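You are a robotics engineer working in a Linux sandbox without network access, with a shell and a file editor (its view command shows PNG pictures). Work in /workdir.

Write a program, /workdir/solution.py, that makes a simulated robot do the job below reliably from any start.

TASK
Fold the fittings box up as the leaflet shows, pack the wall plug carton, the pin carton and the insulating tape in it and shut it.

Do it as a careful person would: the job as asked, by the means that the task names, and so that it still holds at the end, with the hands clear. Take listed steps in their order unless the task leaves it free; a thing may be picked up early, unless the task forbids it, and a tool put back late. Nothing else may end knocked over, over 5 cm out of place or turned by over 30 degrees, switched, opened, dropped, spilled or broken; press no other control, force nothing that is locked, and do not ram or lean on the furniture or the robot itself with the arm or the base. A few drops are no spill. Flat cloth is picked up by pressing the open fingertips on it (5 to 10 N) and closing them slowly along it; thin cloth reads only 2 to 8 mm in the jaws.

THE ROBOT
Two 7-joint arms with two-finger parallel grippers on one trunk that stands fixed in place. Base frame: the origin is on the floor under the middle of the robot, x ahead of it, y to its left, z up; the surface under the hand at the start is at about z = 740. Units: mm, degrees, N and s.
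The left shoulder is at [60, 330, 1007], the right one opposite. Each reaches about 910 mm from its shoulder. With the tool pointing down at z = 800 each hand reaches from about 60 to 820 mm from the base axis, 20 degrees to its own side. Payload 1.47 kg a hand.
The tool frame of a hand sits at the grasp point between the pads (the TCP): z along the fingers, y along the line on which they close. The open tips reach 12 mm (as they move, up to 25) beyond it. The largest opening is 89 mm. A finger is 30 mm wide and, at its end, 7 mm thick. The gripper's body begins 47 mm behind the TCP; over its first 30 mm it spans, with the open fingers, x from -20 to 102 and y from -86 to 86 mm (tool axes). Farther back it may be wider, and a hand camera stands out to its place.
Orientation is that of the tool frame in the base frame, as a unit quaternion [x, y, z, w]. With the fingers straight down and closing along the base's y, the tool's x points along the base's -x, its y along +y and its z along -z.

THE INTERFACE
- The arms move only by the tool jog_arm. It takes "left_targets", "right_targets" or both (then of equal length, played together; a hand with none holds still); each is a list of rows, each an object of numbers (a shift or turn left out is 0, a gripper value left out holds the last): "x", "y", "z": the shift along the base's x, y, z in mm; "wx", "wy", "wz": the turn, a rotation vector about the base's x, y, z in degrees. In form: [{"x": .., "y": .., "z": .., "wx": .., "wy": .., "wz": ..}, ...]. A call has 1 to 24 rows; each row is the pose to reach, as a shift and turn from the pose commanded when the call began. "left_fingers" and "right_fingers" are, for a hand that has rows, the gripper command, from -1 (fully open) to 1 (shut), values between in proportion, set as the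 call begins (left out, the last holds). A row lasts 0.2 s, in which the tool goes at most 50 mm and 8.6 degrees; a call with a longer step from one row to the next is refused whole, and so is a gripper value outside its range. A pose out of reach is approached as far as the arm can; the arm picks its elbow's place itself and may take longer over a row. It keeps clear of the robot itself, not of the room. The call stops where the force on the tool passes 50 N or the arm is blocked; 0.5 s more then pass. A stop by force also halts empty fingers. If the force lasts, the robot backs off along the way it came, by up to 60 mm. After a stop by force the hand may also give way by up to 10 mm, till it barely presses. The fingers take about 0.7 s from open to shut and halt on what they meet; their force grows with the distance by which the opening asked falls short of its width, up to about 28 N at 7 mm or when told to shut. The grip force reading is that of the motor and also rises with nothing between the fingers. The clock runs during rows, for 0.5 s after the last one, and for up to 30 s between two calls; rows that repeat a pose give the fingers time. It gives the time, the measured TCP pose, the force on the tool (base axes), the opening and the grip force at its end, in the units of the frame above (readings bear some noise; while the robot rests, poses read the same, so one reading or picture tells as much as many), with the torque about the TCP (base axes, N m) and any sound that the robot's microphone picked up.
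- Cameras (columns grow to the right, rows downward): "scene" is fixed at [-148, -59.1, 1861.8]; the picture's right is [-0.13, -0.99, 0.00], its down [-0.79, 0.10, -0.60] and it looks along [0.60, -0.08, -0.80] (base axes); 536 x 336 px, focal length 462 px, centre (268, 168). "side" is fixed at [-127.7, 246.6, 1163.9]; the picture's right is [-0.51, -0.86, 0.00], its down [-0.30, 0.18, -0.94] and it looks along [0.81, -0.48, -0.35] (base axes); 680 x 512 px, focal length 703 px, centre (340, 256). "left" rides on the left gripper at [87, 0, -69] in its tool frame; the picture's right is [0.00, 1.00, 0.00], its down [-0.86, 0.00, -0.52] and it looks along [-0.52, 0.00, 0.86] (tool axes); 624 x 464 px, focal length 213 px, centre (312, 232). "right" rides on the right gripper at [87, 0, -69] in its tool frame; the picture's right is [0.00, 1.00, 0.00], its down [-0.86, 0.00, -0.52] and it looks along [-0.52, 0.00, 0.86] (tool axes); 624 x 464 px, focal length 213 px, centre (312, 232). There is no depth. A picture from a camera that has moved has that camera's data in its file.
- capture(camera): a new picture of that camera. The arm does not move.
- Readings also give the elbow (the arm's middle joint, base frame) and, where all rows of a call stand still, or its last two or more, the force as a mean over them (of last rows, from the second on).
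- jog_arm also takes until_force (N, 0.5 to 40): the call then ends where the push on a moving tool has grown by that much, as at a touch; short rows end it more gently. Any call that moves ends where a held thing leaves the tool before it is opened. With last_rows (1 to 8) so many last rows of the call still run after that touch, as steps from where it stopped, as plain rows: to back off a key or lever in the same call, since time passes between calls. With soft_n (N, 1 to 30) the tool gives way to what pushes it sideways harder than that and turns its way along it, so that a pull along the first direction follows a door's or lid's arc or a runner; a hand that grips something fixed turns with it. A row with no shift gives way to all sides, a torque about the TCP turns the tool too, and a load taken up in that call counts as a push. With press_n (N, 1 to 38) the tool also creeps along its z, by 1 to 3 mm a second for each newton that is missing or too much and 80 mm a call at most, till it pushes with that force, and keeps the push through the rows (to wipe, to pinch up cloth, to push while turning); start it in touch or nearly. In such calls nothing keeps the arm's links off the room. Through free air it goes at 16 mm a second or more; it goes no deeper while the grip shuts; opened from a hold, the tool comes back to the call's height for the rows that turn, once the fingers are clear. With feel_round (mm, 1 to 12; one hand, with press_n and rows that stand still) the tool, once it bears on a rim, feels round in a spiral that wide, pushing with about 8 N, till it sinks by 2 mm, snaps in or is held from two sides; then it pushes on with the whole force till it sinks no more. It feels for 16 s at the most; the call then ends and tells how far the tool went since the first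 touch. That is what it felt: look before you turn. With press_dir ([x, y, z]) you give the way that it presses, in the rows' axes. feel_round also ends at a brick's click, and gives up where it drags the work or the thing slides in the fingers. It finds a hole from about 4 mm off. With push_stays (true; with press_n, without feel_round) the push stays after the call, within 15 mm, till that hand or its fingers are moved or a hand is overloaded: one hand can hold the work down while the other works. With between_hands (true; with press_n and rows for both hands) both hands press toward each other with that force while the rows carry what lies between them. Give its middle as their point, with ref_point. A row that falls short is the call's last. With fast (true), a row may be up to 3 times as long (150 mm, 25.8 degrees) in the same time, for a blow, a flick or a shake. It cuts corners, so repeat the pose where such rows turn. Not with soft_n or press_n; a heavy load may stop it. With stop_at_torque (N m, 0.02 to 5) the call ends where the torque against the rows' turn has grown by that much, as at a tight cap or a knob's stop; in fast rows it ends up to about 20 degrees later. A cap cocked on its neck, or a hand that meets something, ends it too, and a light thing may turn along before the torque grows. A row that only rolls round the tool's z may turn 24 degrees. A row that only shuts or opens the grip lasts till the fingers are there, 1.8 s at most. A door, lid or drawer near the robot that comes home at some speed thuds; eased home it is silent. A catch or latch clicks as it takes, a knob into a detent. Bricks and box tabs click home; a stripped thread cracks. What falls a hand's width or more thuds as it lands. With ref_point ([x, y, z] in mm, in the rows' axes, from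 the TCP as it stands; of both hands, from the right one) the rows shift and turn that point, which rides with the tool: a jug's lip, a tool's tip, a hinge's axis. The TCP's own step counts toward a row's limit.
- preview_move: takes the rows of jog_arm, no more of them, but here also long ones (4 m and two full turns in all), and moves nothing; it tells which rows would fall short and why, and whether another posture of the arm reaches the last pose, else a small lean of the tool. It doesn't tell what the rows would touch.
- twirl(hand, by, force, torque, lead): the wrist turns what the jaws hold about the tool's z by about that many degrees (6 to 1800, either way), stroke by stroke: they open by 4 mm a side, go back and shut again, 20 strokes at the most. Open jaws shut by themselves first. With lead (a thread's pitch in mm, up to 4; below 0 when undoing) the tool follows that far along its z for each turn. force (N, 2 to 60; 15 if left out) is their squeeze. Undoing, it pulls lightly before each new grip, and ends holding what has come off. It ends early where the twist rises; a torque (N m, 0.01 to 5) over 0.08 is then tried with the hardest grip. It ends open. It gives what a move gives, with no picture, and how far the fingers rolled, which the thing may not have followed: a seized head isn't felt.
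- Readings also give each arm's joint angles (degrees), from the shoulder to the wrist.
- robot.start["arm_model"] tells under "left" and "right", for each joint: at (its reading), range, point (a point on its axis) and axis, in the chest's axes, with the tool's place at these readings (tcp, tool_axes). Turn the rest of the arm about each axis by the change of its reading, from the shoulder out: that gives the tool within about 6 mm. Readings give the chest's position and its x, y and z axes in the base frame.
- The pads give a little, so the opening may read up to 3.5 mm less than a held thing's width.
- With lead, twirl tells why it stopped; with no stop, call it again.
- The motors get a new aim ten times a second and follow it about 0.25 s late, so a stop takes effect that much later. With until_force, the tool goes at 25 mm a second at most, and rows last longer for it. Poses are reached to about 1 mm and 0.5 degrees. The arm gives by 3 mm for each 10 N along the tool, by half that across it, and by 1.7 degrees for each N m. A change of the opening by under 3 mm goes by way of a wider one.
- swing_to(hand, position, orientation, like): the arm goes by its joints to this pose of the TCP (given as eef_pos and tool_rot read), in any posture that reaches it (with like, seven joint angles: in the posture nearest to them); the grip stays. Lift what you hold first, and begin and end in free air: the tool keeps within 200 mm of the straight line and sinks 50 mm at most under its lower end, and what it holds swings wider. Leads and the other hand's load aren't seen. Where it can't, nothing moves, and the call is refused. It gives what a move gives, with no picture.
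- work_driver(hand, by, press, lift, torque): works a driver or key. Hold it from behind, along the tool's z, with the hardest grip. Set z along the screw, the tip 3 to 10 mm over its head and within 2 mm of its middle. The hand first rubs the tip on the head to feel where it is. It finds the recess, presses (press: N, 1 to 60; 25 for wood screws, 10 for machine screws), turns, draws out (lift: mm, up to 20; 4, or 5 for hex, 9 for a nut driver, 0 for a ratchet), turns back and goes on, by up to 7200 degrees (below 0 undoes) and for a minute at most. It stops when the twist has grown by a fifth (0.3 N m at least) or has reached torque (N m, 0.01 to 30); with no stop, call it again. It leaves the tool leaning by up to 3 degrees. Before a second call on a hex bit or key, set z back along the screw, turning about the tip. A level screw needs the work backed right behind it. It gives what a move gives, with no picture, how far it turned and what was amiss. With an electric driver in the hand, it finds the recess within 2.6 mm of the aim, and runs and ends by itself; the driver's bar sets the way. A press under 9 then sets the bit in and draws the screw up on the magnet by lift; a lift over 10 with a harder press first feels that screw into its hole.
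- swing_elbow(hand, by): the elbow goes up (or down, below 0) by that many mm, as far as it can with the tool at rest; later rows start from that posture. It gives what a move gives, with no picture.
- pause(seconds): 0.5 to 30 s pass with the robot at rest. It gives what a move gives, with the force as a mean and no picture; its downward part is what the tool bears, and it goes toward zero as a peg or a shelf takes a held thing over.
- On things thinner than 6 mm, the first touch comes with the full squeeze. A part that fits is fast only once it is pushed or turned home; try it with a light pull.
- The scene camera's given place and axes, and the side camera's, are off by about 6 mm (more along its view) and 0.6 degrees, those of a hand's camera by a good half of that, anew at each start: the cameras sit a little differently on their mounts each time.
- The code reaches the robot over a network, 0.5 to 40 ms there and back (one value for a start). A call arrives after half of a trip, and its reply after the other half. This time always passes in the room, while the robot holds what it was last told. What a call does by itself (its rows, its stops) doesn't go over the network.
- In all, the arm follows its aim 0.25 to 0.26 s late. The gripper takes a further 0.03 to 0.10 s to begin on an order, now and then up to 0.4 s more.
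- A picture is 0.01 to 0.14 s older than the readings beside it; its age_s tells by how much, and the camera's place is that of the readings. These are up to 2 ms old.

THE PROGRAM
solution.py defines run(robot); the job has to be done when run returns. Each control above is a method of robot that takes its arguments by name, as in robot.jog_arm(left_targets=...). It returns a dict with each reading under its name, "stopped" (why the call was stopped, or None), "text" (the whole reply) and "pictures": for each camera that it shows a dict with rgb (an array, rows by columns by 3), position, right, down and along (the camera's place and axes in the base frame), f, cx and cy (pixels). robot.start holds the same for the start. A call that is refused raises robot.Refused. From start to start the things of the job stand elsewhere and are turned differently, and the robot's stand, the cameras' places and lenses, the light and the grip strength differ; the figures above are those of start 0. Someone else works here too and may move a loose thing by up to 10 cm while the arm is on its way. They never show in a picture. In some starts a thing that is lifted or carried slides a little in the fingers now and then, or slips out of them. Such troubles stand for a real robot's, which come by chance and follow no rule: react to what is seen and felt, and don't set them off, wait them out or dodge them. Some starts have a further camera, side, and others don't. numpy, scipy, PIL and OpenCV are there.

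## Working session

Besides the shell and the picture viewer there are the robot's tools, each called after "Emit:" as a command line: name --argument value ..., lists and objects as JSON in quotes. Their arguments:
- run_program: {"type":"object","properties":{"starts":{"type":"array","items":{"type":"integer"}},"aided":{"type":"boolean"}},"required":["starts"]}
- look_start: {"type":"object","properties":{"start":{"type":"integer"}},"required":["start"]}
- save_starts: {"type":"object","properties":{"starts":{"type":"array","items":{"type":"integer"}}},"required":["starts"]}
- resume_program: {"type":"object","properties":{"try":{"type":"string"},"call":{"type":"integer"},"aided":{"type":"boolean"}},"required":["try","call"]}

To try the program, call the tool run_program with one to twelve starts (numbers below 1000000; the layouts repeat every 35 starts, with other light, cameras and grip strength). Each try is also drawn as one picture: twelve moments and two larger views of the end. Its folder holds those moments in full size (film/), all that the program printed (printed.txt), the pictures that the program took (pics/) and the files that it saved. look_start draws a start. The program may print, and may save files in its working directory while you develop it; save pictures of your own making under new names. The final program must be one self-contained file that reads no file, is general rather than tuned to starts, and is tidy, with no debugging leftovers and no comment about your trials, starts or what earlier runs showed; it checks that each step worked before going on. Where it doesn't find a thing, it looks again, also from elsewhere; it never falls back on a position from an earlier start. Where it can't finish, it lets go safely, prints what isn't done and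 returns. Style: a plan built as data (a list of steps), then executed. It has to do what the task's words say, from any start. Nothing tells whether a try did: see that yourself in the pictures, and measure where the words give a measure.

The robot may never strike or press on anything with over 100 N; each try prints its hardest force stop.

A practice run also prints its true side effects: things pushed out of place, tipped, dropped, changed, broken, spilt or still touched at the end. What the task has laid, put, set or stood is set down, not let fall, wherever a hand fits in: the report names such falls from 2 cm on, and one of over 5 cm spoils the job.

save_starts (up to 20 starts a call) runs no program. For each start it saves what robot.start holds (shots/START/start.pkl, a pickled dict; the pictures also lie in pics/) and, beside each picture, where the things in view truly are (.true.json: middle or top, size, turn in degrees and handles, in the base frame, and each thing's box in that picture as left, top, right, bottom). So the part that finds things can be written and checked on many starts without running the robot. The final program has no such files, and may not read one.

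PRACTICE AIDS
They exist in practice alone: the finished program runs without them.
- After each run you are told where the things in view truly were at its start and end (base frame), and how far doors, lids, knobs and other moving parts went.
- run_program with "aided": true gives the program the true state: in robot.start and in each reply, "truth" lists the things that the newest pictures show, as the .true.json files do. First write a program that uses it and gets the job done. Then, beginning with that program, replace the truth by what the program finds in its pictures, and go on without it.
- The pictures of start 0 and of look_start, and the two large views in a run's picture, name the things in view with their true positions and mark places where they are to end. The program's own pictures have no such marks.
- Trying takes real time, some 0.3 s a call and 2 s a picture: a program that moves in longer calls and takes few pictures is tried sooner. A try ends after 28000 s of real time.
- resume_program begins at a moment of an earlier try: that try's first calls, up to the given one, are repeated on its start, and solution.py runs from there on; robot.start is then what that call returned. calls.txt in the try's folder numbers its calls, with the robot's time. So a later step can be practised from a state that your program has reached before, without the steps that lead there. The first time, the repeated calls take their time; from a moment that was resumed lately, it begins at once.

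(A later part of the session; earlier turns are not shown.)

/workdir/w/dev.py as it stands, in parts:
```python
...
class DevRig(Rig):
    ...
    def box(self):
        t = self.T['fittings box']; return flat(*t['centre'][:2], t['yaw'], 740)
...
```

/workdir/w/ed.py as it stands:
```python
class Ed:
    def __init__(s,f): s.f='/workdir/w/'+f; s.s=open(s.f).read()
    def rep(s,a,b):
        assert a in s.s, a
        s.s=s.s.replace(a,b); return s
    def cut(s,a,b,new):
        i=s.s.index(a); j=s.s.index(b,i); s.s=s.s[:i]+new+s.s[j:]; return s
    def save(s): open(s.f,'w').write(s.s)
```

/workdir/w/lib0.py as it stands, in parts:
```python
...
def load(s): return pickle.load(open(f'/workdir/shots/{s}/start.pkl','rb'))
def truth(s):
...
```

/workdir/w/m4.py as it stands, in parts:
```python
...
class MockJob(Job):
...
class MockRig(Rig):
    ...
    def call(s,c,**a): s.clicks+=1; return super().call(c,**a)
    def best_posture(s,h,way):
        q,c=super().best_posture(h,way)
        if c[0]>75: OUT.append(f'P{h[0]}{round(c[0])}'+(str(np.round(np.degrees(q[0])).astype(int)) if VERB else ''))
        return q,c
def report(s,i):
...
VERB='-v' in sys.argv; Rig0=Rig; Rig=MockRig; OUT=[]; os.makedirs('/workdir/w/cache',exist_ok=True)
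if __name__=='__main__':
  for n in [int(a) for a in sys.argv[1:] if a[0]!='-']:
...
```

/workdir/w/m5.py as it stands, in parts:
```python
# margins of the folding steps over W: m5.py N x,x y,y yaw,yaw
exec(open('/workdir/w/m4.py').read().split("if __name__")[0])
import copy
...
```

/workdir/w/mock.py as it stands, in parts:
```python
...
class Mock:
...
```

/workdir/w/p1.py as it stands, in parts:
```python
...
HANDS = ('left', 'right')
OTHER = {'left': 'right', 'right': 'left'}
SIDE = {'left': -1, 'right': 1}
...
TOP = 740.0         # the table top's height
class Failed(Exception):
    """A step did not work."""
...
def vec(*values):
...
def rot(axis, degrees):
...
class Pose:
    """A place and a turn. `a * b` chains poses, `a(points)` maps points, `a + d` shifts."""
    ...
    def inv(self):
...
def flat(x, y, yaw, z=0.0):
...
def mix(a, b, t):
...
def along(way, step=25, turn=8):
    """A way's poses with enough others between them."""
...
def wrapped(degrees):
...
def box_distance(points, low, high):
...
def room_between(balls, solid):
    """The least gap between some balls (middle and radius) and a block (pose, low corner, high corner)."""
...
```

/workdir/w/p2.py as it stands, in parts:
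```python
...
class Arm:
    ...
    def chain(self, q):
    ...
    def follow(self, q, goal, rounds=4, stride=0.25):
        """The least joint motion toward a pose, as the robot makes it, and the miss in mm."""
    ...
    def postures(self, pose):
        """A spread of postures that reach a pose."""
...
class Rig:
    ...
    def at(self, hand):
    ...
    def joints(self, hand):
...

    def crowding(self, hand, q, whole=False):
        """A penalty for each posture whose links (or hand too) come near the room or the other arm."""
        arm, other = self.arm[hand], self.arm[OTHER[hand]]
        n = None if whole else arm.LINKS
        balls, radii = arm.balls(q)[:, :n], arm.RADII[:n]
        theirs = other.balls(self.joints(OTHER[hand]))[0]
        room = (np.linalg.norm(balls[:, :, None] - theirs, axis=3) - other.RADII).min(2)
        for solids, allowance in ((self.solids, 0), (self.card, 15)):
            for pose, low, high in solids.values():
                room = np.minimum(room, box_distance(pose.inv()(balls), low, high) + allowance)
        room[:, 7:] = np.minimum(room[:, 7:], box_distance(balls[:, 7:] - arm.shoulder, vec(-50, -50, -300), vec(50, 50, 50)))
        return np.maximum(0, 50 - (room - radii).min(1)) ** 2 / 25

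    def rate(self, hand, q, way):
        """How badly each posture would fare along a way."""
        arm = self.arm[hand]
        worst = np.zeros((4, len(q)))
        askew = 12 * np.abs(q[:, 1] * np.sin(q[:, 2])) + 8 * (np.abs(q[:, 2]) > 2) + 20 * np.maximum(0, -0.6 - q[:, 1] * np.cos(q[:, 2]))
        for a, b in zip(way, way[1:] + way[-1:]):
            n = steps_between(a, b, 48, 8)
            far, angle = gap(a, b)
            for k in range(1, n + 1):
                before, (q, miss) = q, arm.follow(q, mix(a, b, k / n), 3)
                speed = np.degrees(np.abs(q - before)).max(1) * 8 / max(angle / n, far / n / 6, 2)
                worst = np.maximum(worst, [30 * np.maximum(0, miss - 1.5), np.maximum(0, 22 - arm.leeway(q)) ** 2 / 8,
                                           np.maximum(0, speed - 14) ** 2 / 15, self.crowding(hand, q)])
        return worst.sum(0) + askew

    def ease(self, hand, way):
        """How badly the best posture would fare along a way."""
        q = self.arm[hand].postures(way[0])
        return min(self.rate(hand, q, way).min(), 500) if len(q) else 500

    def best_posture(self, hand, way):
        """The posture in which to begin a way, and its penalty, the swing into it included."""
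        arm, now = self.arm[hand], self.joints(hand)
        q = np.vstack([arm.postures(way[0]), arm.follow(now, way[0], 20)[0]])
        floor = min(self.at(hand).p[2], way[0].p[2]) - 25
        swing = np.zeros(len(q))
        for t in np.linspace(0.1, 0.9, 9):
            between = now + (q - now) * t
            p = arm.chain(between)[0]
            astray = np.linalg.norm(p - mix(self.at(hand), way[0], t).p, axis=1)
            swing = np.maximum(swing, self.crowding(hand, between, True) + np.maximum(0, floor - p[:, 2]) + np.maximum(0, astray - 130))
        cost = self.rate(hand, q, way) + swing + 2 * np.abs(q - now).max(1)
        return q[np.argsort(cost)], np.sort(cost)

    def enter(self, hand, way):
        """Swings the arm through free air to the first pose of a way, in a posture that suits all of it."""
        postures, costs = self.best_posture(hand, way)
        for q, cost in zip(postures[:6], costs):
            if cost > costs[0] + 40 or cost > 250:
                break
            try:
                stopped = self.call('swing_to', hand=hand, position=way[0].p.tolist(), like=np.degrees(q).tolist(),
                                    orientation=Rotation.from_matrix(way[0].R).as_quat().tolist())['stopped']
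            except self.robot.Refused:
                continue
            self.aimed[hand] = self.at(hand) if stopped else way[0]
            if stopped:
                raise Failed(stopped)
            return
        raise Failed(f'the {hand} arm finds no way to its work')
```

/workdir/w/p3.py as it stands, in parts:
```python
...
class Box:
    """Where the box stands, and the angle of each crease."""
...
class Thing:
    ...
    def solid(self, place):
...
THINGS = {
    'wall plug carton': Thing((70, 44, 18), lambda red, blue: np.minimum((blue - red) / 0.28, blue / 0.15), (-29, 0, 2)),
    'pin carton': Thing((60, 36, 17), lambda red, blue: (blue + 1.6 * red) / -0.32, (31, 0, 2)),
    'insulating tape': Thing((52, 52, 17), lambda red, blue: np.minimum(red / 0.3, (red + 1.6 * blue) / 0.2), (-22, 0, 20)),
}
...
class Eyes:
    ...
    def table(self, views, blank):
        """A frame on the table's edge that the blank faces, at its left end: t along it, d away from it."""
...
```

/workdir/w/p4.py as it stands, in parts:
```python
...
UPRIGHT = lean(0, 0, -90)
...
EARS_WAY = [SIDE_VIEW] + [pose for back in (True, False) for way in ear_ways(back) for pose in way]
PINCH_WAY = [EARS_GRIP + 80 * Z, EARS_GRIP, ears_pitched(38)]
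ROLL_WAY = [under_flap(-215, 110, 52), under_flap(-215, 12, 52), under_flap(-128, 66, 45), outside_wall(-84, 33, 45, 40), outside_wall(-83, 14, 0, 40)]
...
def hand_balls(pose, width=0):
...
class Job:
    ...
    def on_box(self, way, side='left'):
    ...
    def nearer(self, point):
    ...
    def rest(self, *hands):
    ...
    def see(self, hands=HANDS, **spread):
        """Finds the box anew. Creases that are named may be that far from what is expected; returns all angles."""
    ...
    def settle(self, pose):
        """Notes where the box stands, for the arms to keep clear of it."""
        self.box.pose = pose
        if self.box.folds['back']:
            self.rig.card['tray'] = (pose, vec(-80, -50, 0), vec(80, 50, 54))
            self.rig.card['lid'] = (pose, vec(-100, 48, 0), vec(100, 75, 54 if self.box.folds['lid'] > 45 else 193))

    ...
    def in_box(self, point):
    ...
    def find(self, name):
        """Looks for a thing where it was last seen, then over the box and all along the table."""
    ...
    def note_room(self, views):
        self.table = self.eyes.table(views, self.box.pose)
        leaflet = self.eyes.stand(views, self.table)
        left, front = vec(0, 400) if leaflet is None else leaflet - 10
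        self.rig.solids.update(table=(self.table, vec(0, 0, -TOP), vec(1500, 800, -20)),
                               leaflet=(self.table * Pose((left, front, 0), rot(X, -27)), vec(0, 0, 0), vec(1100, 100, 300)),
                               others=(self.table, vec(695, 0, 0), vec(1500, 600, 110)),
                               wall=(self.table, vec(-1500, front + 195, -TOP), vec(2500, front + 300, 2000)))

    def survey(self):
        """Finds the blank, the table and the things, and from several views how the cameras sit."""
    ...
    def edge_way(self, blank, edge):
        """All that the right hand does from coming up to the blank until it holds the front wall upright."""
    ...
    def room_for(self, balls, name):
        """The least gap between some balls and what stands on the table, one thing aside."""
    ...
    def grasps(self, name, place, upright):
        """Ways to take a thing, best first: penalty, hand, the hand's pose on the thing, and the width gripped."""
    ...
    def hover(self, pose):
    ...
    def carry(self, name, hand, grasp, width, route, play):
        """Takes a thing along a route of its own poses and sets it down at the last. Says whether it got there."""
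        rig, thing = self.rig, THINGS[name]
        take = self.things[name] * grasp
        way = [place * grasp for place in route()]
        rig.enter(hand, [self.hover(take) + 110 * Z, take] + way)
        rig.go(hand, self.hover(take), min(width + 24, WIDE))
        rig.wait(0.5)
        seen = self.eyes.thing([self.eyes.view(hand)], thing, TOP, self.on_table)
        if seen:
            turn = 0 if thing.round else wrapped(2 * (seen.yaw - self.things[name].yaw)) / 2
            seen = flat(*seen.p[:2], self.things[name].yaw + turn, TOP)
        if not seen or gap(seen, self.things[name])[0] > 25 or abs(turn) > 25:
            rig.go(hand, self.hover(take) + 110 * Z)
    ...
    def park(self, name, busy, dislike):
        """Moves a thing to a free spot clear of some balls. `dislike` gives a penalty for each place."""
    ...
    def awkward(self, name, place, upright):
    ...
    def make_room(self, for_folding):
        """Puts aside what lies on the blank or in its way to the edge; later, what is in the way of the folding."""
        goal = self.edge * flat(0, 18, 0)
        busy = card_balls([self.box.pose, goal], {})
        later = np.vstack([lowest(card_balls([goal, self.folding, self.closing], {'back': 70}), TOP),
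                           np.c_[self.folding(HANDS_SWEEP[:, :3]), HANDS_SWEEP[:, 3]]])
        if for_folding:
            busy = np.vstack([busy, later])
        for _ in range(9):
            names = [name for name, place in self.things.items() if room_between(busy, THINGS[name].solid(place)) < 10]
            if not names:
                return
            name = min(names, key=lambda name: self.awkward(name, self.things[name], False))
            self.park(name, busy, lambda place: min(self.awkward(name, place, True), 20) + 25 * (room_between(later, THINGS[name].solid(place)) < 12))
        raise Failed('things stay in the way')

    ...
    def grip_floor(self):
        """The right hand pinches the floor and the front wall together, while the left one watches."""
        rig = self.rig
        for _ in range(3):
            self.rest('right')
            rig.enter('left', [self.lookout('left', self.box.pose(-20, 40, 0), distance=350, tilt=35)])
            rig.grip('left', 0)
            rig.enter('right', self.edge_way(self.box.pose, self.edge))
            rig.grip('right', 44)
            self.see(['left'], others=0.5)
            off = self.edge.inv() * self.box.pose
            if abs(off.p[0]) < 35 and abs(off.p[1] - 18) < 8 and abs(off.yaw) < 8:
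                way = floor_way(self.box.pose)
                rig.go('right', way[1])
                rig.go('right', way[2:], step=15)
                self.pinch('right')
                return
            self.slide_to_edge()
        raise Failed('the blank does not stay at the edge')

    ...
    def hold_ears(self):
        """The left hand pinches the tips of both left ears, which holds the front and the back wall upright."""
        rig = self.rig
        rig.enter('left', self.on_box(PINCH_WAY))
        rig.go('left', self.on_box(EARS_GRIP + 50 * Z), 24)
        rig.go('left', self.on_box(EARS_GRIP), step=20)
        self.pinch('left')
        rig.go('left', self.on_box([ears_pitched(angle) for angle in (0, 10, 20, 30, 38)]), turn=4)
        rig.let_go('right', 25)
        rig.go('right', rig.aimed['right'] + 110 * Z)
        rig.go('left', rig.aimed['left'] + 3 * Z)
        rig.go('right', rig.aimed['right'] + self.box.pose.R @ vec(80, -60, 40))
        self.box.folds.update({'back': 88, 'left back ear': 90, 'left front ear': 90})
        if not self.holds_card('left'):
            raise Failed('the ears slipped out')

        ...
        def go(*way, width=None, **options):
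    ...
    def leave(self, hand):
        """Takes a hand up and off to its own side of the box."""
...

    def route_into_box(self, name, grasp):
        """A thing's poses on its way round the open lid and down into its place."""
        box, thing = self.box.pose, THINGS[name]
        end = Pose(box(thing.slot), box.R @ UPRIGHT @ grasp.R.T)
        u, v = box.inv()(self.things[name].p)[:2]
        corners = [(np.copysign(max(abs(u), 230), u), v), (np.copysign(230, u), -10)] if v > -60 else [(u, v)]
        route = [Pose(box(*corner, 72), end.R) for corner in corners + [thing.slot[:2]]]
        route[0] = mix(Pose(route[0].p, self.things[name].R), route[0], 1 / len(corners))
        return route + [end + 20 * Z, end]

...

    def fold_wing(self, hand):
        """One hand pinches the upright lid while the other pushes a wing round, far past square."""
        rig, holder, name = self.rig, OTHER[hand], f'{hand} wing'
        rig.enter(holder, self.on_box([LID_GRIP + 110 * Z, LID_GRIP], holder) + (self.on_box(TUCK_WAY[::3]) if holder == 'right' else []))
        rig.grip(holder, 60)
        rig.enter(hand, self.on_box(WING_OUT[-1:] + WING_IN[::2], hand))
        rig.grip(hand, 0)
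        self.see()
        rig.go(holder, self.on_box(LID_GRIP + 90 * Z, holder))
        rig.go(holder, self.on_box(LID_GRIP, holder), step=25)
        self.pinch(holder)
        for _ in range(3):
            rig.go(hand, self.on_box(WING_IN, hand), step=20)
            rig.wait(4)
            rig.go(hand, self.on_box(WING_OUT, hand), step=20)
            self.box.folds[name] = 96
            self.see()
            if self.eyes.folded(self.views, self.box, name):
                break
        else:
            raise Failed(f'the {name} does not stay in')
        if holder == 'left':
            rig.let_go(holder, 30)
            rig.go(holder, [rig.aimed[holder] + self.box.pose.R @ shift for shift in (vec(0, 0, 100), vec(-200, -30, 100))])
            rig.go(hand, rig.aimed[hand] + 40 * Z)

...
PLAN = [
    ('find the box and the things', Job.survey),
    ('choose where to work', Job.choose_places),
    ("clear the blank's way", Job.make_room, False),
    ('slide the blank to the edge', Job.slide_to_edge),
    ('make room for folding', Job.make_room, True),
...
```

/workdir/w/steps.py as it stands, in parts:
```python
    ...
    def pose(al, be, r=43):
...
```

```bash
cd /workdir/w && cat > m6.py <<'EOF'
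# cost breakdown: m6.py N [x,y,yaw [cx,cy,cyaw [edge]]]
exec(open('/workdir/w/m4.py').read().split("if __name__")[0])
import inspect
src=open('/workdir/w/p2.py').read(); import textwrap
exec(textwrap.dedent(src[src.index('    def rate('):src.index('    def ease(')]).replace('return worst.sum(0) + askew','return np.vstack([worst,askew])'))
class R2(MockRig):
    def best_posture(s,h,way):
        q,c=Rig0.best_posture(s,h,way); r=rate(s,h,q[:1],way)[:,0]
        if c[0]>LIM: print('    ',h[0],round(c[0]),dict(zip(('miss','lim','spd','crowd','askew','swing'),np.round(np.r_[r,c[0]-r.sum()]).astype(int).tolist())),np.round(np.degrees(q[0])).astype(int))
        return q,c
Rig=R2; LIM=float(os.environ.get('LIM',45))
n=int(sys.argv[1]); M=Mock(n); j=MockJob(M); j.n=n; j.M=M; j.moves=[]; LINE=[]
for i,(title,f,*a) in enumerate(PLAN):
    j.step=f.__name__
    if i==1 and len(sys.argv)>2:
        g=lambda k:flat(*map(float,sys.argv[min(k,len(sys.argv)-1)].split(',')),TOP); j.folding,j.closing=g(2),g(3); j.edge=j.table*flat(float(sys.argv[4]) if len(sys.argv)>4 else 340,0,0); continue
    try: getattr(j,f.__name__)(*a)
    except Failed as e: print('FAILED',i,e); break
    finally:
        report(M,i)
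        if LINE: print(LINE.pop(),*[np.round(np.degrees(M.q[h])).astype(int) for h in HANDS])
EOF
export OMP_NUM_THREADS=1 OPENBLAS_NUM_THREADS=1; (python3 m6.py 27 480,-60,-70 > o1.txt 2>&1 & python3 m6.py 27 450,-30,-80 > o2.txt 2>&1; wait); cat o1.txt; echo; cat o2.txt; python3 -c "
from lib0 import load
print(load(0)['arm_model']['right']['range'])"
```

```text
<4> [wal l0 w44 119,269>210,285]  [ 19  26  10  79  -4  75 -46] [ -8 -27  -5 132  -2  75 -12]
     l 56 {'miss': 0, 'lim': 0, 'spd': 0, 'crowd': 25, 'askew': 8, 'swing': 22} [ -56  -39  105  134    2   24 -105]
     r 71 {'miss': 0, 'lim': 37, 'spd': 0, 'crowd': 30, 'askew': 3, 'swing': 1} [  6  37 -24  94  52  94 125]
<11> rJ7=2 [-111  -28  149  120   23   38 -137] [ 58  18 -36 123  15  44 173]
<12> rJ7=2 [-102    7  140  132   -6   53 -119] [ 56  23 -33 124  20  38 169]
     l 47 {'miss': 0, 'lim': 2, 'spd': 2, 'crowd': 29, 'askew': 12, 'swing': 2} [ -97   59   81  164  -52    7 -130]
<14> rJ7=0 [ -11  -19   37  139   14   58 -143] [ 50   9 -46 116   7  58 160]
     l 170 {'miss': 0, 'lim': 24, 'spd': 5, 'crowd': 24, 'askew': 7, 'swing': 110} [  2  47  50  58 146 -88 -30]
FAILED 15 the left arm fell short by 6 mm and 2 degrees
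<15> [wal l42 w44 210,285>105,285] lreach=0 lJ6=3 lMISS=-10 [ 37  66  43  25 141 -92  74] [ -8 -27  -5 132  -2  75 -12]

<4> [wal l0 w44 119,269>195,300] [ins l0 w52 42,387>45,420]  [  8   9  -2 103   0  68 150] [ -8 -27  -5 132  -2  75 -12]
     l 57 {'miss': 0, 'lim': 0, 'spd': 0, 'crowd': 25, 'askew': 8, 'swing': 24} [ -46  -41   98  146   22   13 -131]
     r 73 {'miss': 0, 'lim': 26, 'spd': 0, 'crowd': 39, 'askew': 5, 'swing': 2} [ 37  30 -57 119  64  92 119]
<11> rJ7=4 [-102  -26  139  127   28   36 -153] [ 98  30 -72 127  39  50 171]
<12> rJ7=4 [ -94   17  128  137  -16   54 -125] [ 91  35 -63 127  45  45 167]
     l 54 {'miss': 0, 'lim': 0, 'spd': 0, 'crowd': 36, 'askew': 16, 'swing': 2} [-103   75   84  156  -46   33 -146]
<14> rJ7=2 [ -90   39  119  139  -36   67 -118] [ 112   22 -107  129   24   60  161]
<16> [pin r55 w36 582,308>450,120]  [-156   32  150  132  -16   77    2] [ -82   42  104  128  -44   72 -146]
     l 48 {'miss': 0, 'lim': 0, 'spd': 0, 'crowd': 24, 'askew': 6, 'swing': 18} [-57  37  55 119  34  65 141]
[[-175.0, 175.0], [-116.0, 118.0], [-175.0, 175.0], [-3.0, 181.0], [-175.0, 175.0], [-95.0, 178.0], [-175.0, 175.0]]
```

```bash
cd /workdir/w && python3 - <<'EOF'
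from ed import Ed
Ed('m6.py').rep("Rig=R2;","""class J2(MockJob):
    def easiest(s,options,ways,count=200):
        if s.step=='pack' and count==200 and os.environ.get('PK'):
            for c,(h,g,w,way) in options:
                q=s.rig.arm[h].postures(way[0]); r=rate(s.rig,h,q,way) if len(q) else np.zeros((5,1)); k=r.sum(0).argmin()
                print('       opt',h,round(way[0].yaw),round(c),r[:,k].round(),np.degrees(q[k]).round() if len(q) else '',s.box.pose.inv()(way[0].p).round())
        return super().easiest(options,ways,count)
MockJob=J2
Rig=R2;""").save()
EOF
export OMP_NUM_THREADS=1 OPENBLAS_NUM_THREADS=1; PK=1 python3 m6.py 27 480,-60,-70 | tail -8
```

```text
<14> rJ7=0 [ -11  -19   37  139   14   58 -143] [ 50   9 -46 116   7  58 160]
       opt left -76 290 [ 0.  0.  0. 24.  0.] [ 24.  39.   3.  95.  -2.  46. -47.] [-73. 151.  29.]
       opt left 104 277 [  0. 278.   0.  24.  14.] [ 76.  72. -73.  90.  71.  74.  96.] [-73. 151.  29.]
       opt left 108 0 [ 0.  3.  5. 24.  5.] [  37.   52.  -27.   78. -155.  -56.  -66.] [-168.  107.   29.]
       opt left -72 248 [ 0.  0.  0. 24.  0.] [ 21.  24.   2. 121.  -1.  35. -48.] [-168.  107.   29.]
     l 170 {'miss': 0, 'lim': 24, 'spd': 5, 'crowd': 24, 'askew': 7, 'swing': 110} [  2  47  50  58 146 -88 -30]
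FAILED 15 the left arm fell short by 6 mm and 2 degrees
<15> [wal l42 w44 210,285>105,285] lreach=0 lJ6=3 lMISS=-10 [ 37  66  43  25 141 -92  74] [ -8 -27  -5 132  -2  75 -12]
```

```bash
cd /workdir/w && python3 - <<'EOF'
from ed import Ed
e=Ed('p4.py')
e.cut("    def route_into_box(","    def fold_wing(",'''    def route_into_box(self, name, grasp, side, turn):
        """A thing's poses on its way to one side of the open lid, round by about so much, and down into its place."""
        box, start, slot = self.box.pose, self.things[name], THINGS[name].slot
        end = Pose(box(slot), box.R @ UPRIGHT @ grasp.R.T)
        turn += wrapped(end.yaw - start.yaw - turn)
        u, v = box.inv()(start.p)[:2]
        u = side * max(side * u, 255)
        route = [Pose(box(*corner, 72), start.R) for corner in (box.inv()(start.p)[:2], (u, v))]
        route += [Pose(box(255 * side, -10, 72), rot(Z, turn * t) @ start.R) for t in (0, 0.33, 0.66, 1)]
        return route + [end + (72 - slot[2]) * Z, end + 20 * Z, end]

    def packings(self, name):
        """Some (penalty, choice) options for taking a thing from above and bringing it into the tray."""
        start = self.things[name]
        for (cost, hand, grasp, width), side in itertools.product(self.grasps(name, start, True), (-1, 1)):
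            least = wrapped((self.box.pose * Pose(R=UPRIGHT)).yaw - (start * grasp).yaw)
            for turn in (turn for turn in (least - 360, least, least + 360) if abs(turn) < 260):
                way = [place * grasp for place in [start] + self.route_into_box(name, grasp, side, turn)]
                room = self.room_for(np.vstack([hand_balls(pose, width) for pose in along(way[1:-3], 40, 20)]), name)
                yield cost + abs(turn) / 20 + 6 * max(0, 10 - room) + 10 * (side != SIDE[hand]), (hand, way, grasp, width, side, turn)

    def pack(self, name):
        """Sets a thing down in the tray, after fetching it nearer if an upright hand cannot take it."""
        rig, thing = self.rig, THINGS[name]
        for attempt in range(8):
            start = self.things[name]
            if self.in_box(start.p):
                del self.things[name]
                return
            self.rest(OTHER[self.nearer(start.p)])
            cost, choice = self.easiest(self.packings(name), lambda choice: [choice[:2]], 12)
            if cost > 100 + 30 * attempt:
                self.park(name, vec(*start.p, 0)[None], lambda place: 3 * self.awkward(name, place, True))
                continue
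            hand, _, grasp, width, side, turn = choice
            self.rest(OTHER[hand])
            if self.carry(name, hand, grasp, width, lambda: self.route_into_box(name, grasp, side, turn), 8):
                rig.go(hand, self.on_box(Pose((0, -15, 190), UPRIGHT)), 60)
                self.see([hand])
                seen = self.eyes.thing(self.views, thing, TOP + thing.slot[2], self.in_box)
                self.leave(hand)
                if not seen:
                    self.find(name)
        raise Failed(f'the {name} could not be packed')

''')
e.rep("rig.enter(hand, [self.hover(take) + 110 * Z, take] + way)","rig.enter(hand, [self.hover(take) + 110 * Z, self.hover(take), take] + way)")
e.save()
Ed('p2.py').rep("+ 20 * np.maximum(0, -0.6 - q[:, 1] * np.cos(q[:, 2]))","+ 20 * np.maximum(0, -0.6 - q[:, 1] * np.cos(q[:, 2]))\n        askew += 30 * (q[:, 5] < -0.4)").save()
Ed('m6.py').rep("count==200","count==12").rep("(h,g,w,way) in options","(h,way,*_) in options").rep("        if s.step=='pack'","        options=list(options)\n        if s.step=='pack'").save()
EOF
export OMP_NUM_THREADS=1 OPENBLAS_NUM_THREADS=1; (python3 m6.py 27 480,-60,-70 | tail -5 > o1.txt 2>&1 & python3 m6.py 2 540,-30,-90 540,-30,-90 340 > o2.txt 2>&1; wait); cat o1.txt; echo; cat o2.txt; cat > t2.py <<'EOF'
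exec(open('/workdir/w/m6.py').read().split("n=int(sys.argv[1])")[0])
n=2; M=Mock(n); j=MockJob(M); j.n=n; j.M=M; j.step=''; j.survey(); j.folding=flat(540,-30,-90,TOP)
for t in range(220,481,40):
    e=j.table*flat(t,0,0); way=j.edge_way(e*flat(0,18,0),e); q=j.rig.arm['right'].postures(way[0]); r=rate(j.rig,'right',q,way); k=r.sum(0).argmin(); print(t,e.p[1].round(),r[:,k].round(),np.degrees(q[k]).round())
EOF
python3 t2.py
```

```text
     l 47 {'miss': 0, 'lim': 2, 'spd': 2, 'crowd': 29, 'askew': 12, 'swing': 2} [ -97   59   81  164  -52    7 -130]
<14> rJ7=0 [ -11  -19   37  139   14   58 -143] [ 50   9 -46 116   7  58 160]
     l 199 {'miss': 0, 'lim': 24, 'spd': 5, 'crowd': 24, 'askew': 37, 'swing': 110} [  2  47  50  58 146 -88 -30]
FAILED 15 the left arm fell short by 6 mm and 2 degrees
<15> [wal l42 w44 210,285>105,285] lreach=0 lJ6=3 lMISS=-10 [ 37  66  43  26 141 -92  75] [ -8 -27  -5 132  -2  75 -12]

     r 53 {'miss': 0, 'lim': 24, 'spd': 3, 'crowd': 21, 'askew': 1, 'swing': 4} [  44    7   29  153 -100   68 -113]
<5> lbase=-16 [ 34 -49  -1 161  -2  34   2] [  39   27   18  141 -120   70 -106]
<7> lbase=-16 [-11  11   1 109  50  78 151] [  37   43  -25   92 -139  -51  -98]
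     l 76 {'miss': 0, 'lim': 10, 'spd': 0, 'crowd': 25, 'askew': 6, 'swing': 35} [ 153  -29 -114  127  -93   42  -75]
     r 228 {'miss': 0, 'lim': 0, 'spd': 0, 'crowd': 82, 'askew': 2, 'swing': 144} [-32  19  23 114  46  67 144]
     r 271 {'miss': 0, 'lim': 36, 'spd': 0, 'crowd': 149, 'askew': 15, 'swing': 71} [-141  -37  119  116   76   94  125]
FAILED 11 the right arm finds no way to its work
220 124.0 [ 0. 19.  1. 21.  1.] [  66.   22.   12.  130.  -93.   70. -120.]
260 84.0 [ 0. 18.  2. 21.  1.] [  58.   17.   19.  138.  -96.   71. -118.]
300 44.0 [ 0. 19.  2. 21.  1.] [  51.   12.   24.  146.  -98.   70. -115.]
340 4.0 [ 0. 24.  3. 21.  1.] [  44.    7.   29.  153. -100.   68. -113.]
380 -36.0 [ 0. 28.  6. 21.  0.] [  56.    1.   13.  160. -103.   65. -110.]
420 -76.0 [ 0. 35. 11. 22.  0.] [  53.   -5.   13.  166. -106.   63. -108.]
460 -116.0 [ 0. 51. 22. 22.  1.] [  44.  -11.   17.  173. -111.   59. -107.]
```

```bash
cd /workdir/w && export OMP_NUM_THREADS=1 OPENBLAS_NUM_THREADS=1; PK=1 python3 m6.py 27 480,-60,-70 | grep opt; cat > t2.py <<'EOF'
exec(open('/workdir/w/m6.py').read().split("n=int(sys.argv[1])")[0])
n=27; M=Mock(n); j=MockJob(M); j.n=n; j.M=M; j.step=''; j.survey(); j.box=Box(flat(480,-60,-70,TOP),{'back':86}); j.settle(j.box.pose); k='wall plug carton'
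j.things[k]=flat(*j.table(210,285,0)[:2],104,TOP)
for c,h,g,w in j.grasps(k,j.things[k],True):
    B=hand_balls(j.things[k]*g,w+24); print(round(c),h,round((j.things[k]*g).yaw),{n:(round(room_between(B,s)),B[(box_distance(s[0].inv()(B[:,:3]),s[1],s[2])-B[:,3]).argmin(),3]) for n,s in (j.rig.solids|j.rig.card).items()})
EOF
python3 t2.py
```

```text
       opt left -76 282 [ 0.  0.  0. 24.  0.] [ 24.  39.   3.  95.  -2.  46. -47.] [-73. 151.  29.]
       opt left -76 292 [4349.    7.   26.   24.   10.] [-16.  59.  58.  91. -55.  62. -18.] [-73. 151.  29.]
       opt left 104 282 [  0. 275.   0.  24.  14.] [ 76.  72. -73.  90.  71.  74.  96.] [-73. 151.  29.]
       opt left 104 292 [4349. 1157.   26.   53.   10.] [-16.  59.  58.  91. -55.  62. 162.] [-73. 151.  29.]
       opt left 108 5 [ 0.  8.  5. 24. 37.] [  44.   55.  -38.   79. -144.  -58.  -74.] [-168.  107.   29.]
       opt left 108 205 [3719. 1110.   52.   24.    1.] [ 35.  25. -13. 121.   9.  35. 125.] [-168.  107.   29.]
       opt left -72 111 [ 0.  0.  0. 24.  0.] [ 21.  24.   2. 121.  -1.  35. -48.] [-168.  107.   29.]
       opt left -72 260 [3719.    0.   52.   24.    1.] [ 31.  24.  -8. 121.   6.  35. -53.] [-168.  107.   29.]
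206 left 104 {'trunk': (360, np.float64(13.0)), 'table': (28, np.float64(11.0)), 'leaflet': (45, np.float64(11.0)), 'others': (428, np.float64(13.0)), 'wall': (205, np.float64(13.0)), 'tray': (31, np.float64(13.0)), 'lid': (-11, np.float64(13.0))}
206 left -76 {'trunk': (360, np.float64(13.0)), 'table': (28, np.float64(11.0)), 'leaflet': (45, np.float64(11.0)), 'others': (377, np.float64(28.0)), 'wall': (205, np.float64(13.0)), 'tray': (31, np.float64(13.0)), 'lid': (-11, np.float64(13.0))}
```

```bash
cd /workdir/w && python3 - <<'EOF'
from ed import Ed
e=Ed('p2.py')
e.cut("    def crowding(","        for solids, allowance",'''    def crowding(self, hand, q, beside=None, whole=False):
        """A penalty for each posture whose links (or hand too) come near the room or the other arm."""
        arm, other = self.arm[hand], self.arm[OTHER[hand]]
        n = None if whole else arm.LINKS
        balls, radii = arm.balls(q)[:, :n], arm.RADII[:n]
        theirs = other.balls(self.joints(OTHER[hand]) if beside is None else beside[None])[0]
        room = (np.linalg.norm(balls[:, :, None] - theirs, axis=3) - other.RADII).min(2)
''')
e.rep('''    def rate(self, hand, q, way):
        """How badly each posture would fare along a way."""''','''    def rate(self, hand, q, way, beside=None):
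        """How badly each posture would fare along a way, and the posture in which it would end."""''')
e.rep("self.crowding(hand, q)])\n        return worst.sum(0) + askew","self.crowding(hand, q, beside)])\n        return worst.sum(0) + askew, q")
e.cut("    def ease(","            try:\n                stopped = self.call('swing_to'",'''    def ease(self, hand, way, beside=None):
        """How badly the best posture would fare along a way; `beside` is a posture of the other arm."""
        q = self.arm[hand].postures(way[0])
        return min(self.rate(hand, q, way, beside)[0].min(), 500) if len(q) else 500

    def ranked_postures(self, hand, way, partner):
        """The best postures in which to begin a way, and their penalties, the swing into them included."""
        arm, now = self.arm[hand], self.joints(hand)
        q = np.vstack([arm.postures(way[0]), arm.follow(now, way[0], 20)[0]])
        floor = min(self.at(hand).p[2], way[0].p[2]) - 25
        swing = np.zeros(len(q))
        for t in np.linspace(0.1, 0.9, 9):
            between = now + (q - now) * t
            p = arm.chain(between)[0]
            astray = np.linalg.norm(p - mix(self.at(hand), way[0], t).p, axis=1)
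            swing = np.maximum(swing, self.crowding(hand, between, whole=True) + np.maximum(0, floor - p[:, 2]) + np.maximum(0, astray - 130))
        cost, ends = self.rate(hand, q, way)
        cost += swing + 2 * np.abs(q - now).max(1)
        best = np.argsort(cost)[:8]
        cost = cost[best] + [sum(self.ease(OTHER[hand], theirs, ends[i]) for theirs in partner) / max(len(partner), 1) for i in best]
        return q[best[np.argsort(cost)]], np.sort(cost)

    def enter(self, hand, way, partner=()):
        """Swings the arm through free air to the first pose of a way, in a posture that suits all of it
        and leaves room for the ways that the other arm is to go next."""
        postures, costs = self.ranked_postures(hand, way, partner)
        for q, cost in zip(postures, costs):
            if cost > min(costs[0] + 60, 400):
                break
''')
e.save()
e=Ed('p4.py')
e.rep("rig.enter('left', self.on_box(PINCH_WAY))","rig.enter('left', self.on_box(PINCH_WAY), [self.on_box(way, 'right') for way in (EARS_WAY[::3], ROLL_WAY)])")
e.rep("self.box.pose(-20, 40, 0), distance=350, tilt=35","self.box.pose(-80, 40, 0), distance=350, tilt=30")
e.rep("vec(100, 75, 54 if","vec(100, 66, 54 if")
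e.cut("            self.park(name, busy, lambda place: min(self.awkward","        raise Failed('things stay",'''
            def dislike(place):
                from_tray = box_distance(self.closing.inv()(place.p), vec(-100, -50, 0), vec(100, 66, 0))
                return min(self.awkward(name, place, True), 20) + max(0, 100 - from_tray) + 25 * (room_between(later, THINGS[name].solid(place)) < 12)

            self.park(name, busy, dislike)
''')
e.save()
for f in ('m4.py','m5.py','m6.py','dev2.py'):
    e=Ed(f); e.s=e.s.replace('best_posture(s,h,way)','ranked_postures(s,h,way,pa)').replace('best_posture(h,way)','ranked_postures(h,way,pa)').replace('best_posture(self, hand, way)','ranked_postures(self, hand, way, pa)').replace('best_posture(hand, way)','ranked_postures(hand, way, pa)').replace("'return worst.sum(0) + askew'","'return worst.sum(0) + askew, q'"); e.save()
EOF
export OMP_NUM_THREADS=1 OPENBLAS_NUM_THREADS=1; (python3 m5.py 2 530,555,580 =-60,-20,20,60,100 =-90,-70 > o1.txt 2>&1 & python3 m5.py 2 530,555,580 =-60,-20,20,60,100 =-80,-100 > o2.txt 2>&1; wait); echo "y= -60 -20 20 60 100"; cat o1.txt o2.txt
```

```text
y= -60 -20 20 60 100
-90 530 301 a 15 J 9 r 41 e 63  | 207 a 21 J 4 r 41 e 68  | 228 a 27 J 0 r 41 e 67  | 198 a 19 J 4 r 41 e 60  | 190 a 20 J 0 r 41 e 39  |
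-90 555 300 a 17 J 7 r 41 e 41  | 261 a 21 J 5 r 41 e 45  | 269 a 29 J 5 r 41 e 44  | 220 a 21 J 4 r 41 e 38  | 214 a 19 J 0 r 41 e 17  |
-90 580 307 a 14 J10 r 41 e 19  | 293 a 20 J 6 r 41 e 22  | 265 a 29 J 5 r 41 e 20  | 230 a 22 J 1 r 41 e 15 M| the right arm fell short  |
-70 530 360 a 27 J 0 r 41 e  0 M| 301 a 26 J 0 r 41 e  0 M| 223 a 29 J 2 r 41 e  0 M| the right arm fell short  | 173 a 27 J 0 r 41 e  1 M|
-70 555 the right arm fell short  | 282 a 28 J 0 r 41 e  1 M| 236 a 29 J 1 r 41 e  1 M| 199 a 26 J 1 r 41 e  0 M| the right arm fell short  |
-70 580 the right arm finds no wa | the right arm finds no wa | the right arm finds no wa | the right arm fell short  | the right arm finds no wa |
-80 530 308 a -0 J 3 r 41 e 43  | 299 a  3 J 7 r 41 e 47  | 241 a 29 J 5 r 41 e 48  | 222 a 29 J 1 r 41 e 45  | 194 a 21 J 0 r 41 e 24  |
-80 555 359 a  0 J 3 r 41 e 18  | 312 a 29 J 8 r 41 e 22  | 243 a 29 J 4 r 41 e 23  | 216 a 29 J 1 r 41 e 23  | 181 a 27 J 0 r 41 e  1  |
-80 580 the right arm finds no wa | 306 a 29 J 6 r 41 e  0 M| 247 a 29 J 9 r 41 e  0  | 218 a 29 J 0 r 41 e  0  | the right arm fell short  |
-100 530 296 a 27 J 0 r 41 e 10  | 253 a-17 J 0 r 41 e 10 M| 219 a 19 J 7 r 41 e  9  | 160 a 29 J 6 r 41 e  4  | the left arm fell short b |
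-100 555 the left arm fell short b | the left arm finds no way | the left arm finds no way | the left arm finds no way | the left arm finds no way |
-100 580 the left arm finds no way | the left arm finds no way | the left arm finds no way | the left arm finds no way | the left arm finds no way |
```

```bash
cd /workdir/w && export OMP_NUM_THREADS=1 OPENBLAS_NUM_THREADS=1; sed -i "s/zip(('miss','lim','spd','crowd','askew','swing')/zip(('miss','lim','spd','crowd','askew','sw+partner')/" m6.py; (python3 m6.py 2 530,20,-90 530,20,-90 320 > o1.txt 2>&1 & python3 m6.py 27 480,-90,-75 450,-90,-75 > o2.txt 2>&1; wait); cat o1.txt; echo; cat o2.txt
```

```text
<4> [ins l25 w52 69,195>45,210]  [  8   9  -1 111 -19  39  41] [ -8 -27  -5 132  -2  75 -12]
     r 53 {'miss': 0, 'lim': 24, 'spd': 4, 'crowd': 21, 'askew': 0, 'sw+partner': 4} [  65    9    8  149  -98   66 -114]
<5> lbase=-17 [ 26 -50  -1 155  -1  44   1] [  59   28    0  138 -115   63 -104]
<7> lbase=-17 [-21  11   4 108  47  82 148] [  45   46  -28   88 -136  -52  -93]
     l 163 {'miss': 0, 'lim': 0, 'spd': 0, 'crowd': 25, 'askew': 4, 'sw+partner': 134} [ 142  -21 -112  134  -94   33  -75]
     r 150 {'miss': 0, 'lim': 3, 'spd': 1, 'crowd': 33, 'askew': 5, 'sw+partner': 108} [-59  27  60 120  35  53 155]
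     r 228 {'miss': 0, 'lim': 57, 'spd': 0, 'crowd': 149, 'askew': 7, 'sw+partner': 14} [-129  -37  113  120   81   92  127]
<11> rJ7=0 [ 150  -51 -116  112  -57   57 -117] [-91 -55 106 106  58  68 175]
<12> rJ7=1 [ 119  -39  -89  120  -42   67 -130] [-93 -58 110 106  62  64 173]
     l 67 {'miss': 0, 'lim': 28, 'spd': 0, 'crowd': 21, 'askew': 17, 'sw+partner': 1} [  96  -81  -95  123  -36   54 -162]
<13> rJ7=2 [ 148  -44 -111  111  -49   60 -122] [-93 -58 110 106  62  64 173]
<14> rJ7=0 [ 109  -36  -87  119  -39   69 -141] [-88 -45  86 116  47  74 161]
     l 54 {'miss': 0, 'lim': 0, 'spd': 0, 'crowd': 24, 'askew': 2, 'sw+partner': 28} [-13  16  28  95  -8  71  96]
<15> [wal l42 w70 133,312>120,120]  [ -63    3   74  122   -3   57 -167] [ -8 -27  -5 132  -2  75 -12]
<16> [pin r42 w36 585,317>600,180]  [ -8 -27  -5 132  -2  75 -12] [ -43    5   59  120   -5   57 -162]
     r 98 {'miss': 0, 'lim': 0, 'spd': 4, 'crowd': 0, 'askew': 15, 'sw+partner': 79} [-115  -43  127   67   33   85  107]

<4> [wal l0 w44 119,269>210,315]  [ 18  28   9  75  -4  77 -46] [ -8 -27  -5 132  -2  75 -12]
     l 88 {'miss': 0, 'lim': 0, 'spd': 0, 'crowd': 25, 'askew': 8, 'sw+partner': 55} [ -60  -39  108  131    2   22 -109]
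     r 76 {'miss': 0, 'lim': 29, 'spd': 0, 'crowd': 42, 'askew': 4, 'sw+partner': 1} [ 11  36 -36 100  56  96 121]
<11> rJ7=4 [-112  -31  152  114   22   40 -139] [ 70  18 -51 127  20  44 171]
<12> rJ7=4 [-104    1  142  127   -1   53 -126] [ 66  24 -45 127  28  38 165]
     l 56 {'miss': 0, 'lim': 0, 'spd': 1, 'crowd': 41, 'askew': 13, 'sw+partner': 2} [ -88   61   81  158  -48   10 -133]
<14> rJ7=0 [ -18  -14   45  134   12   57 -145] [ 111    9 -112  127   10   57  159]
     r 65 {'miss': 0, 'lim': 0, 'spd': 0, 'crowd': 24, 'askew': 8, 'sw+partner': 32} [-127  -42  114   78   38   84  108]
<16> [pin r55 w36 582,308>450,120]  [ -8 -27  -5 132  -2  75 -11] [-86 -33  79 126  36  66 139]
```

```bash
cd /workdir/w && export OMP_NUM_THREADS=1 OPENBLAS_NUM_THREADS=1; python3 - <<'EOF'
from ed import Ed
Ed('p4.py').rep("others=(self.table, vec(695, 0, 0), vec(1500, 600, 110)),","others=(self.table, vec(695, 220, 0), vec(1500, 600, 110)),").save()
EOF
(python3 m5.py 2 530,555 =-60,-20,20,60,100 =-90,-85 > o1.txt 2>&1 & python3 m5.py 2 530,555 =-60,-20,20,60,100 =-80,-95 > o2.txt 2>&1; wait); echo "y= -60 -20 20 60 100"; cat o1.txt o2.txt;  python3 m6.py 2 530,20,-90 530,20,-90 320 | head -12
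```

```text
y= -60 -20 20 60 100
-90 530 135 a 29 J 8 r 41 e 63  | 128 a 29 J 9 r 41 e 68  | 118 a 29 J 7 r 41 e 67  | 119 a 19 J 7 r 41 e 60  | 130 a 20 J 4 r 41 e 39  |
-90 555 190 a 29 J 9 r 41 e 41  | 168 a 29 J 9 r 41 e 45  | 140 a 29 J 6 r 41 e 44  | 129 a 21 J 5 r 41 e 38  | 147 a 19 J 6 r 41 e 17  |
-85 530 187 a 29 J 6 r 41 e 72  | 171 a 29 J 9 r 41 e 77  | 137 a 29 J 9 r 41 e 74  | 130 a 29 J10 r 41 e 54  | 139 a 29 J 5 r 41 e 33  |
-85 555 257 a 29 J 6 r 41 e 47  | 209 a 29 J 9 r 41 e 53  | 156 a 29 J10 r 41 e 51  | 140 a 29 J 7 r 41 e 32  | 149 a 19 J 7 r 41 e  9  |
-80 530 238 a 29 J 3 r 41 e 43  | 202 a 29 J 7 r 41 e 47  | 148 a 29 J 9 r 41 e 48  | 140 a 29 J10 r 41 e 45  | 147 a 25 J 2 r 41 e 24  |
-80 555 277 a 29 J 3 r 41 e 18  | 215 a 29 J 8 r 41 e 22  | 160 a 29 J 9 r 41 e 24  | 153 a 29 J10 r 41 e 23  | 159 a 29 J 7 r 41 e  1  |
-95 530 113 a 29 J 9 r 41 e 39  | 107 a 29 J 8 r 41 e 39  | 112 a 21 J 6 r 41 e 37  | 117 a 20 J 5 r 41 e 32  | the right arm fell short  |
-95 555 130 a 29 J 9 r 41 e 16  | 124 a 29 J10 r 41 e 16  | 120 a 21 J 1 r 41 e 14 M| 133 a 19 J 7 r 41 e  9  | 143 a 29 J 6 r 41 e  2  |
<4> [ins l25 w52 69,195>45,210]  [  8   9  -1 111 -19  39  41] [ -8 -27  -5 132  -2  75 -12]
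     r 53 {'miss': 0, 'lim': 24, 'spd': 4, 'crowd': 21, 'askew': 0, 'sw+partner': 4} [  65    9    8  149  -98   66 -114]
<5> lbase=-17 [ 26 -50  -1 155  -1  44   1] [  59   28    0  138 -115   63 -104]
<7> lbase=-17 [-21  11   4 108  47  82 148] [  45   46  -28   88 -136  -52  -93]
     l 73 {'miss': 0, 'lim': 0, 'spd': 0, 'crowd': 25, 'askew': 4, 'sw+partner': 43} [ 142  -21 -112  134  -94   33  -75]
     r 118 {'miss': 0, 'lim': 3, 'spd': 1, 'crowd': 1, 'askew': 5, 'sw+partner': 108} [-59  27  60 120  35  53 155]
     r 61 {'miss': 0, 'lim': 11, 'spd': 0, 'crowd': 18, 'askew': 17, 'sw+partner': 14} [ -80   82   85  125  -40   51 -157]
     l 64 {'miss': 0, 'lim': 28, 'spd': 0, 'crowd': 18, 'askew': 17, 'sw+partner': 1} [  96  -81  -95  123  -36   54 -162]
     l 54 {'miss': 0, 'lim': 0, 'spd': 0, 'crowd': 24, 'askew': 2, 'sw+partner': 28} [-13  16  28  95  -8  71  96]
<15> [wal l42 w70 133,312>120,120]  [ -63    3   74  122   -3   57 -167] [-82 -48  48 130  34  87 -47]
     r 54 {'miss': 0, 'lim': 16, 'spd': 0, 'crowd': 24, 'askew': 9, 'sw+partner': 6} [ 141  -44 -111   78  -41   85 -110]
<16> [pin r42 w36 585,317>615,180]  [ -8 -27  -5 132  -2  75 -12] [ 116  -43  -86  117  -46   73 -132]
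```

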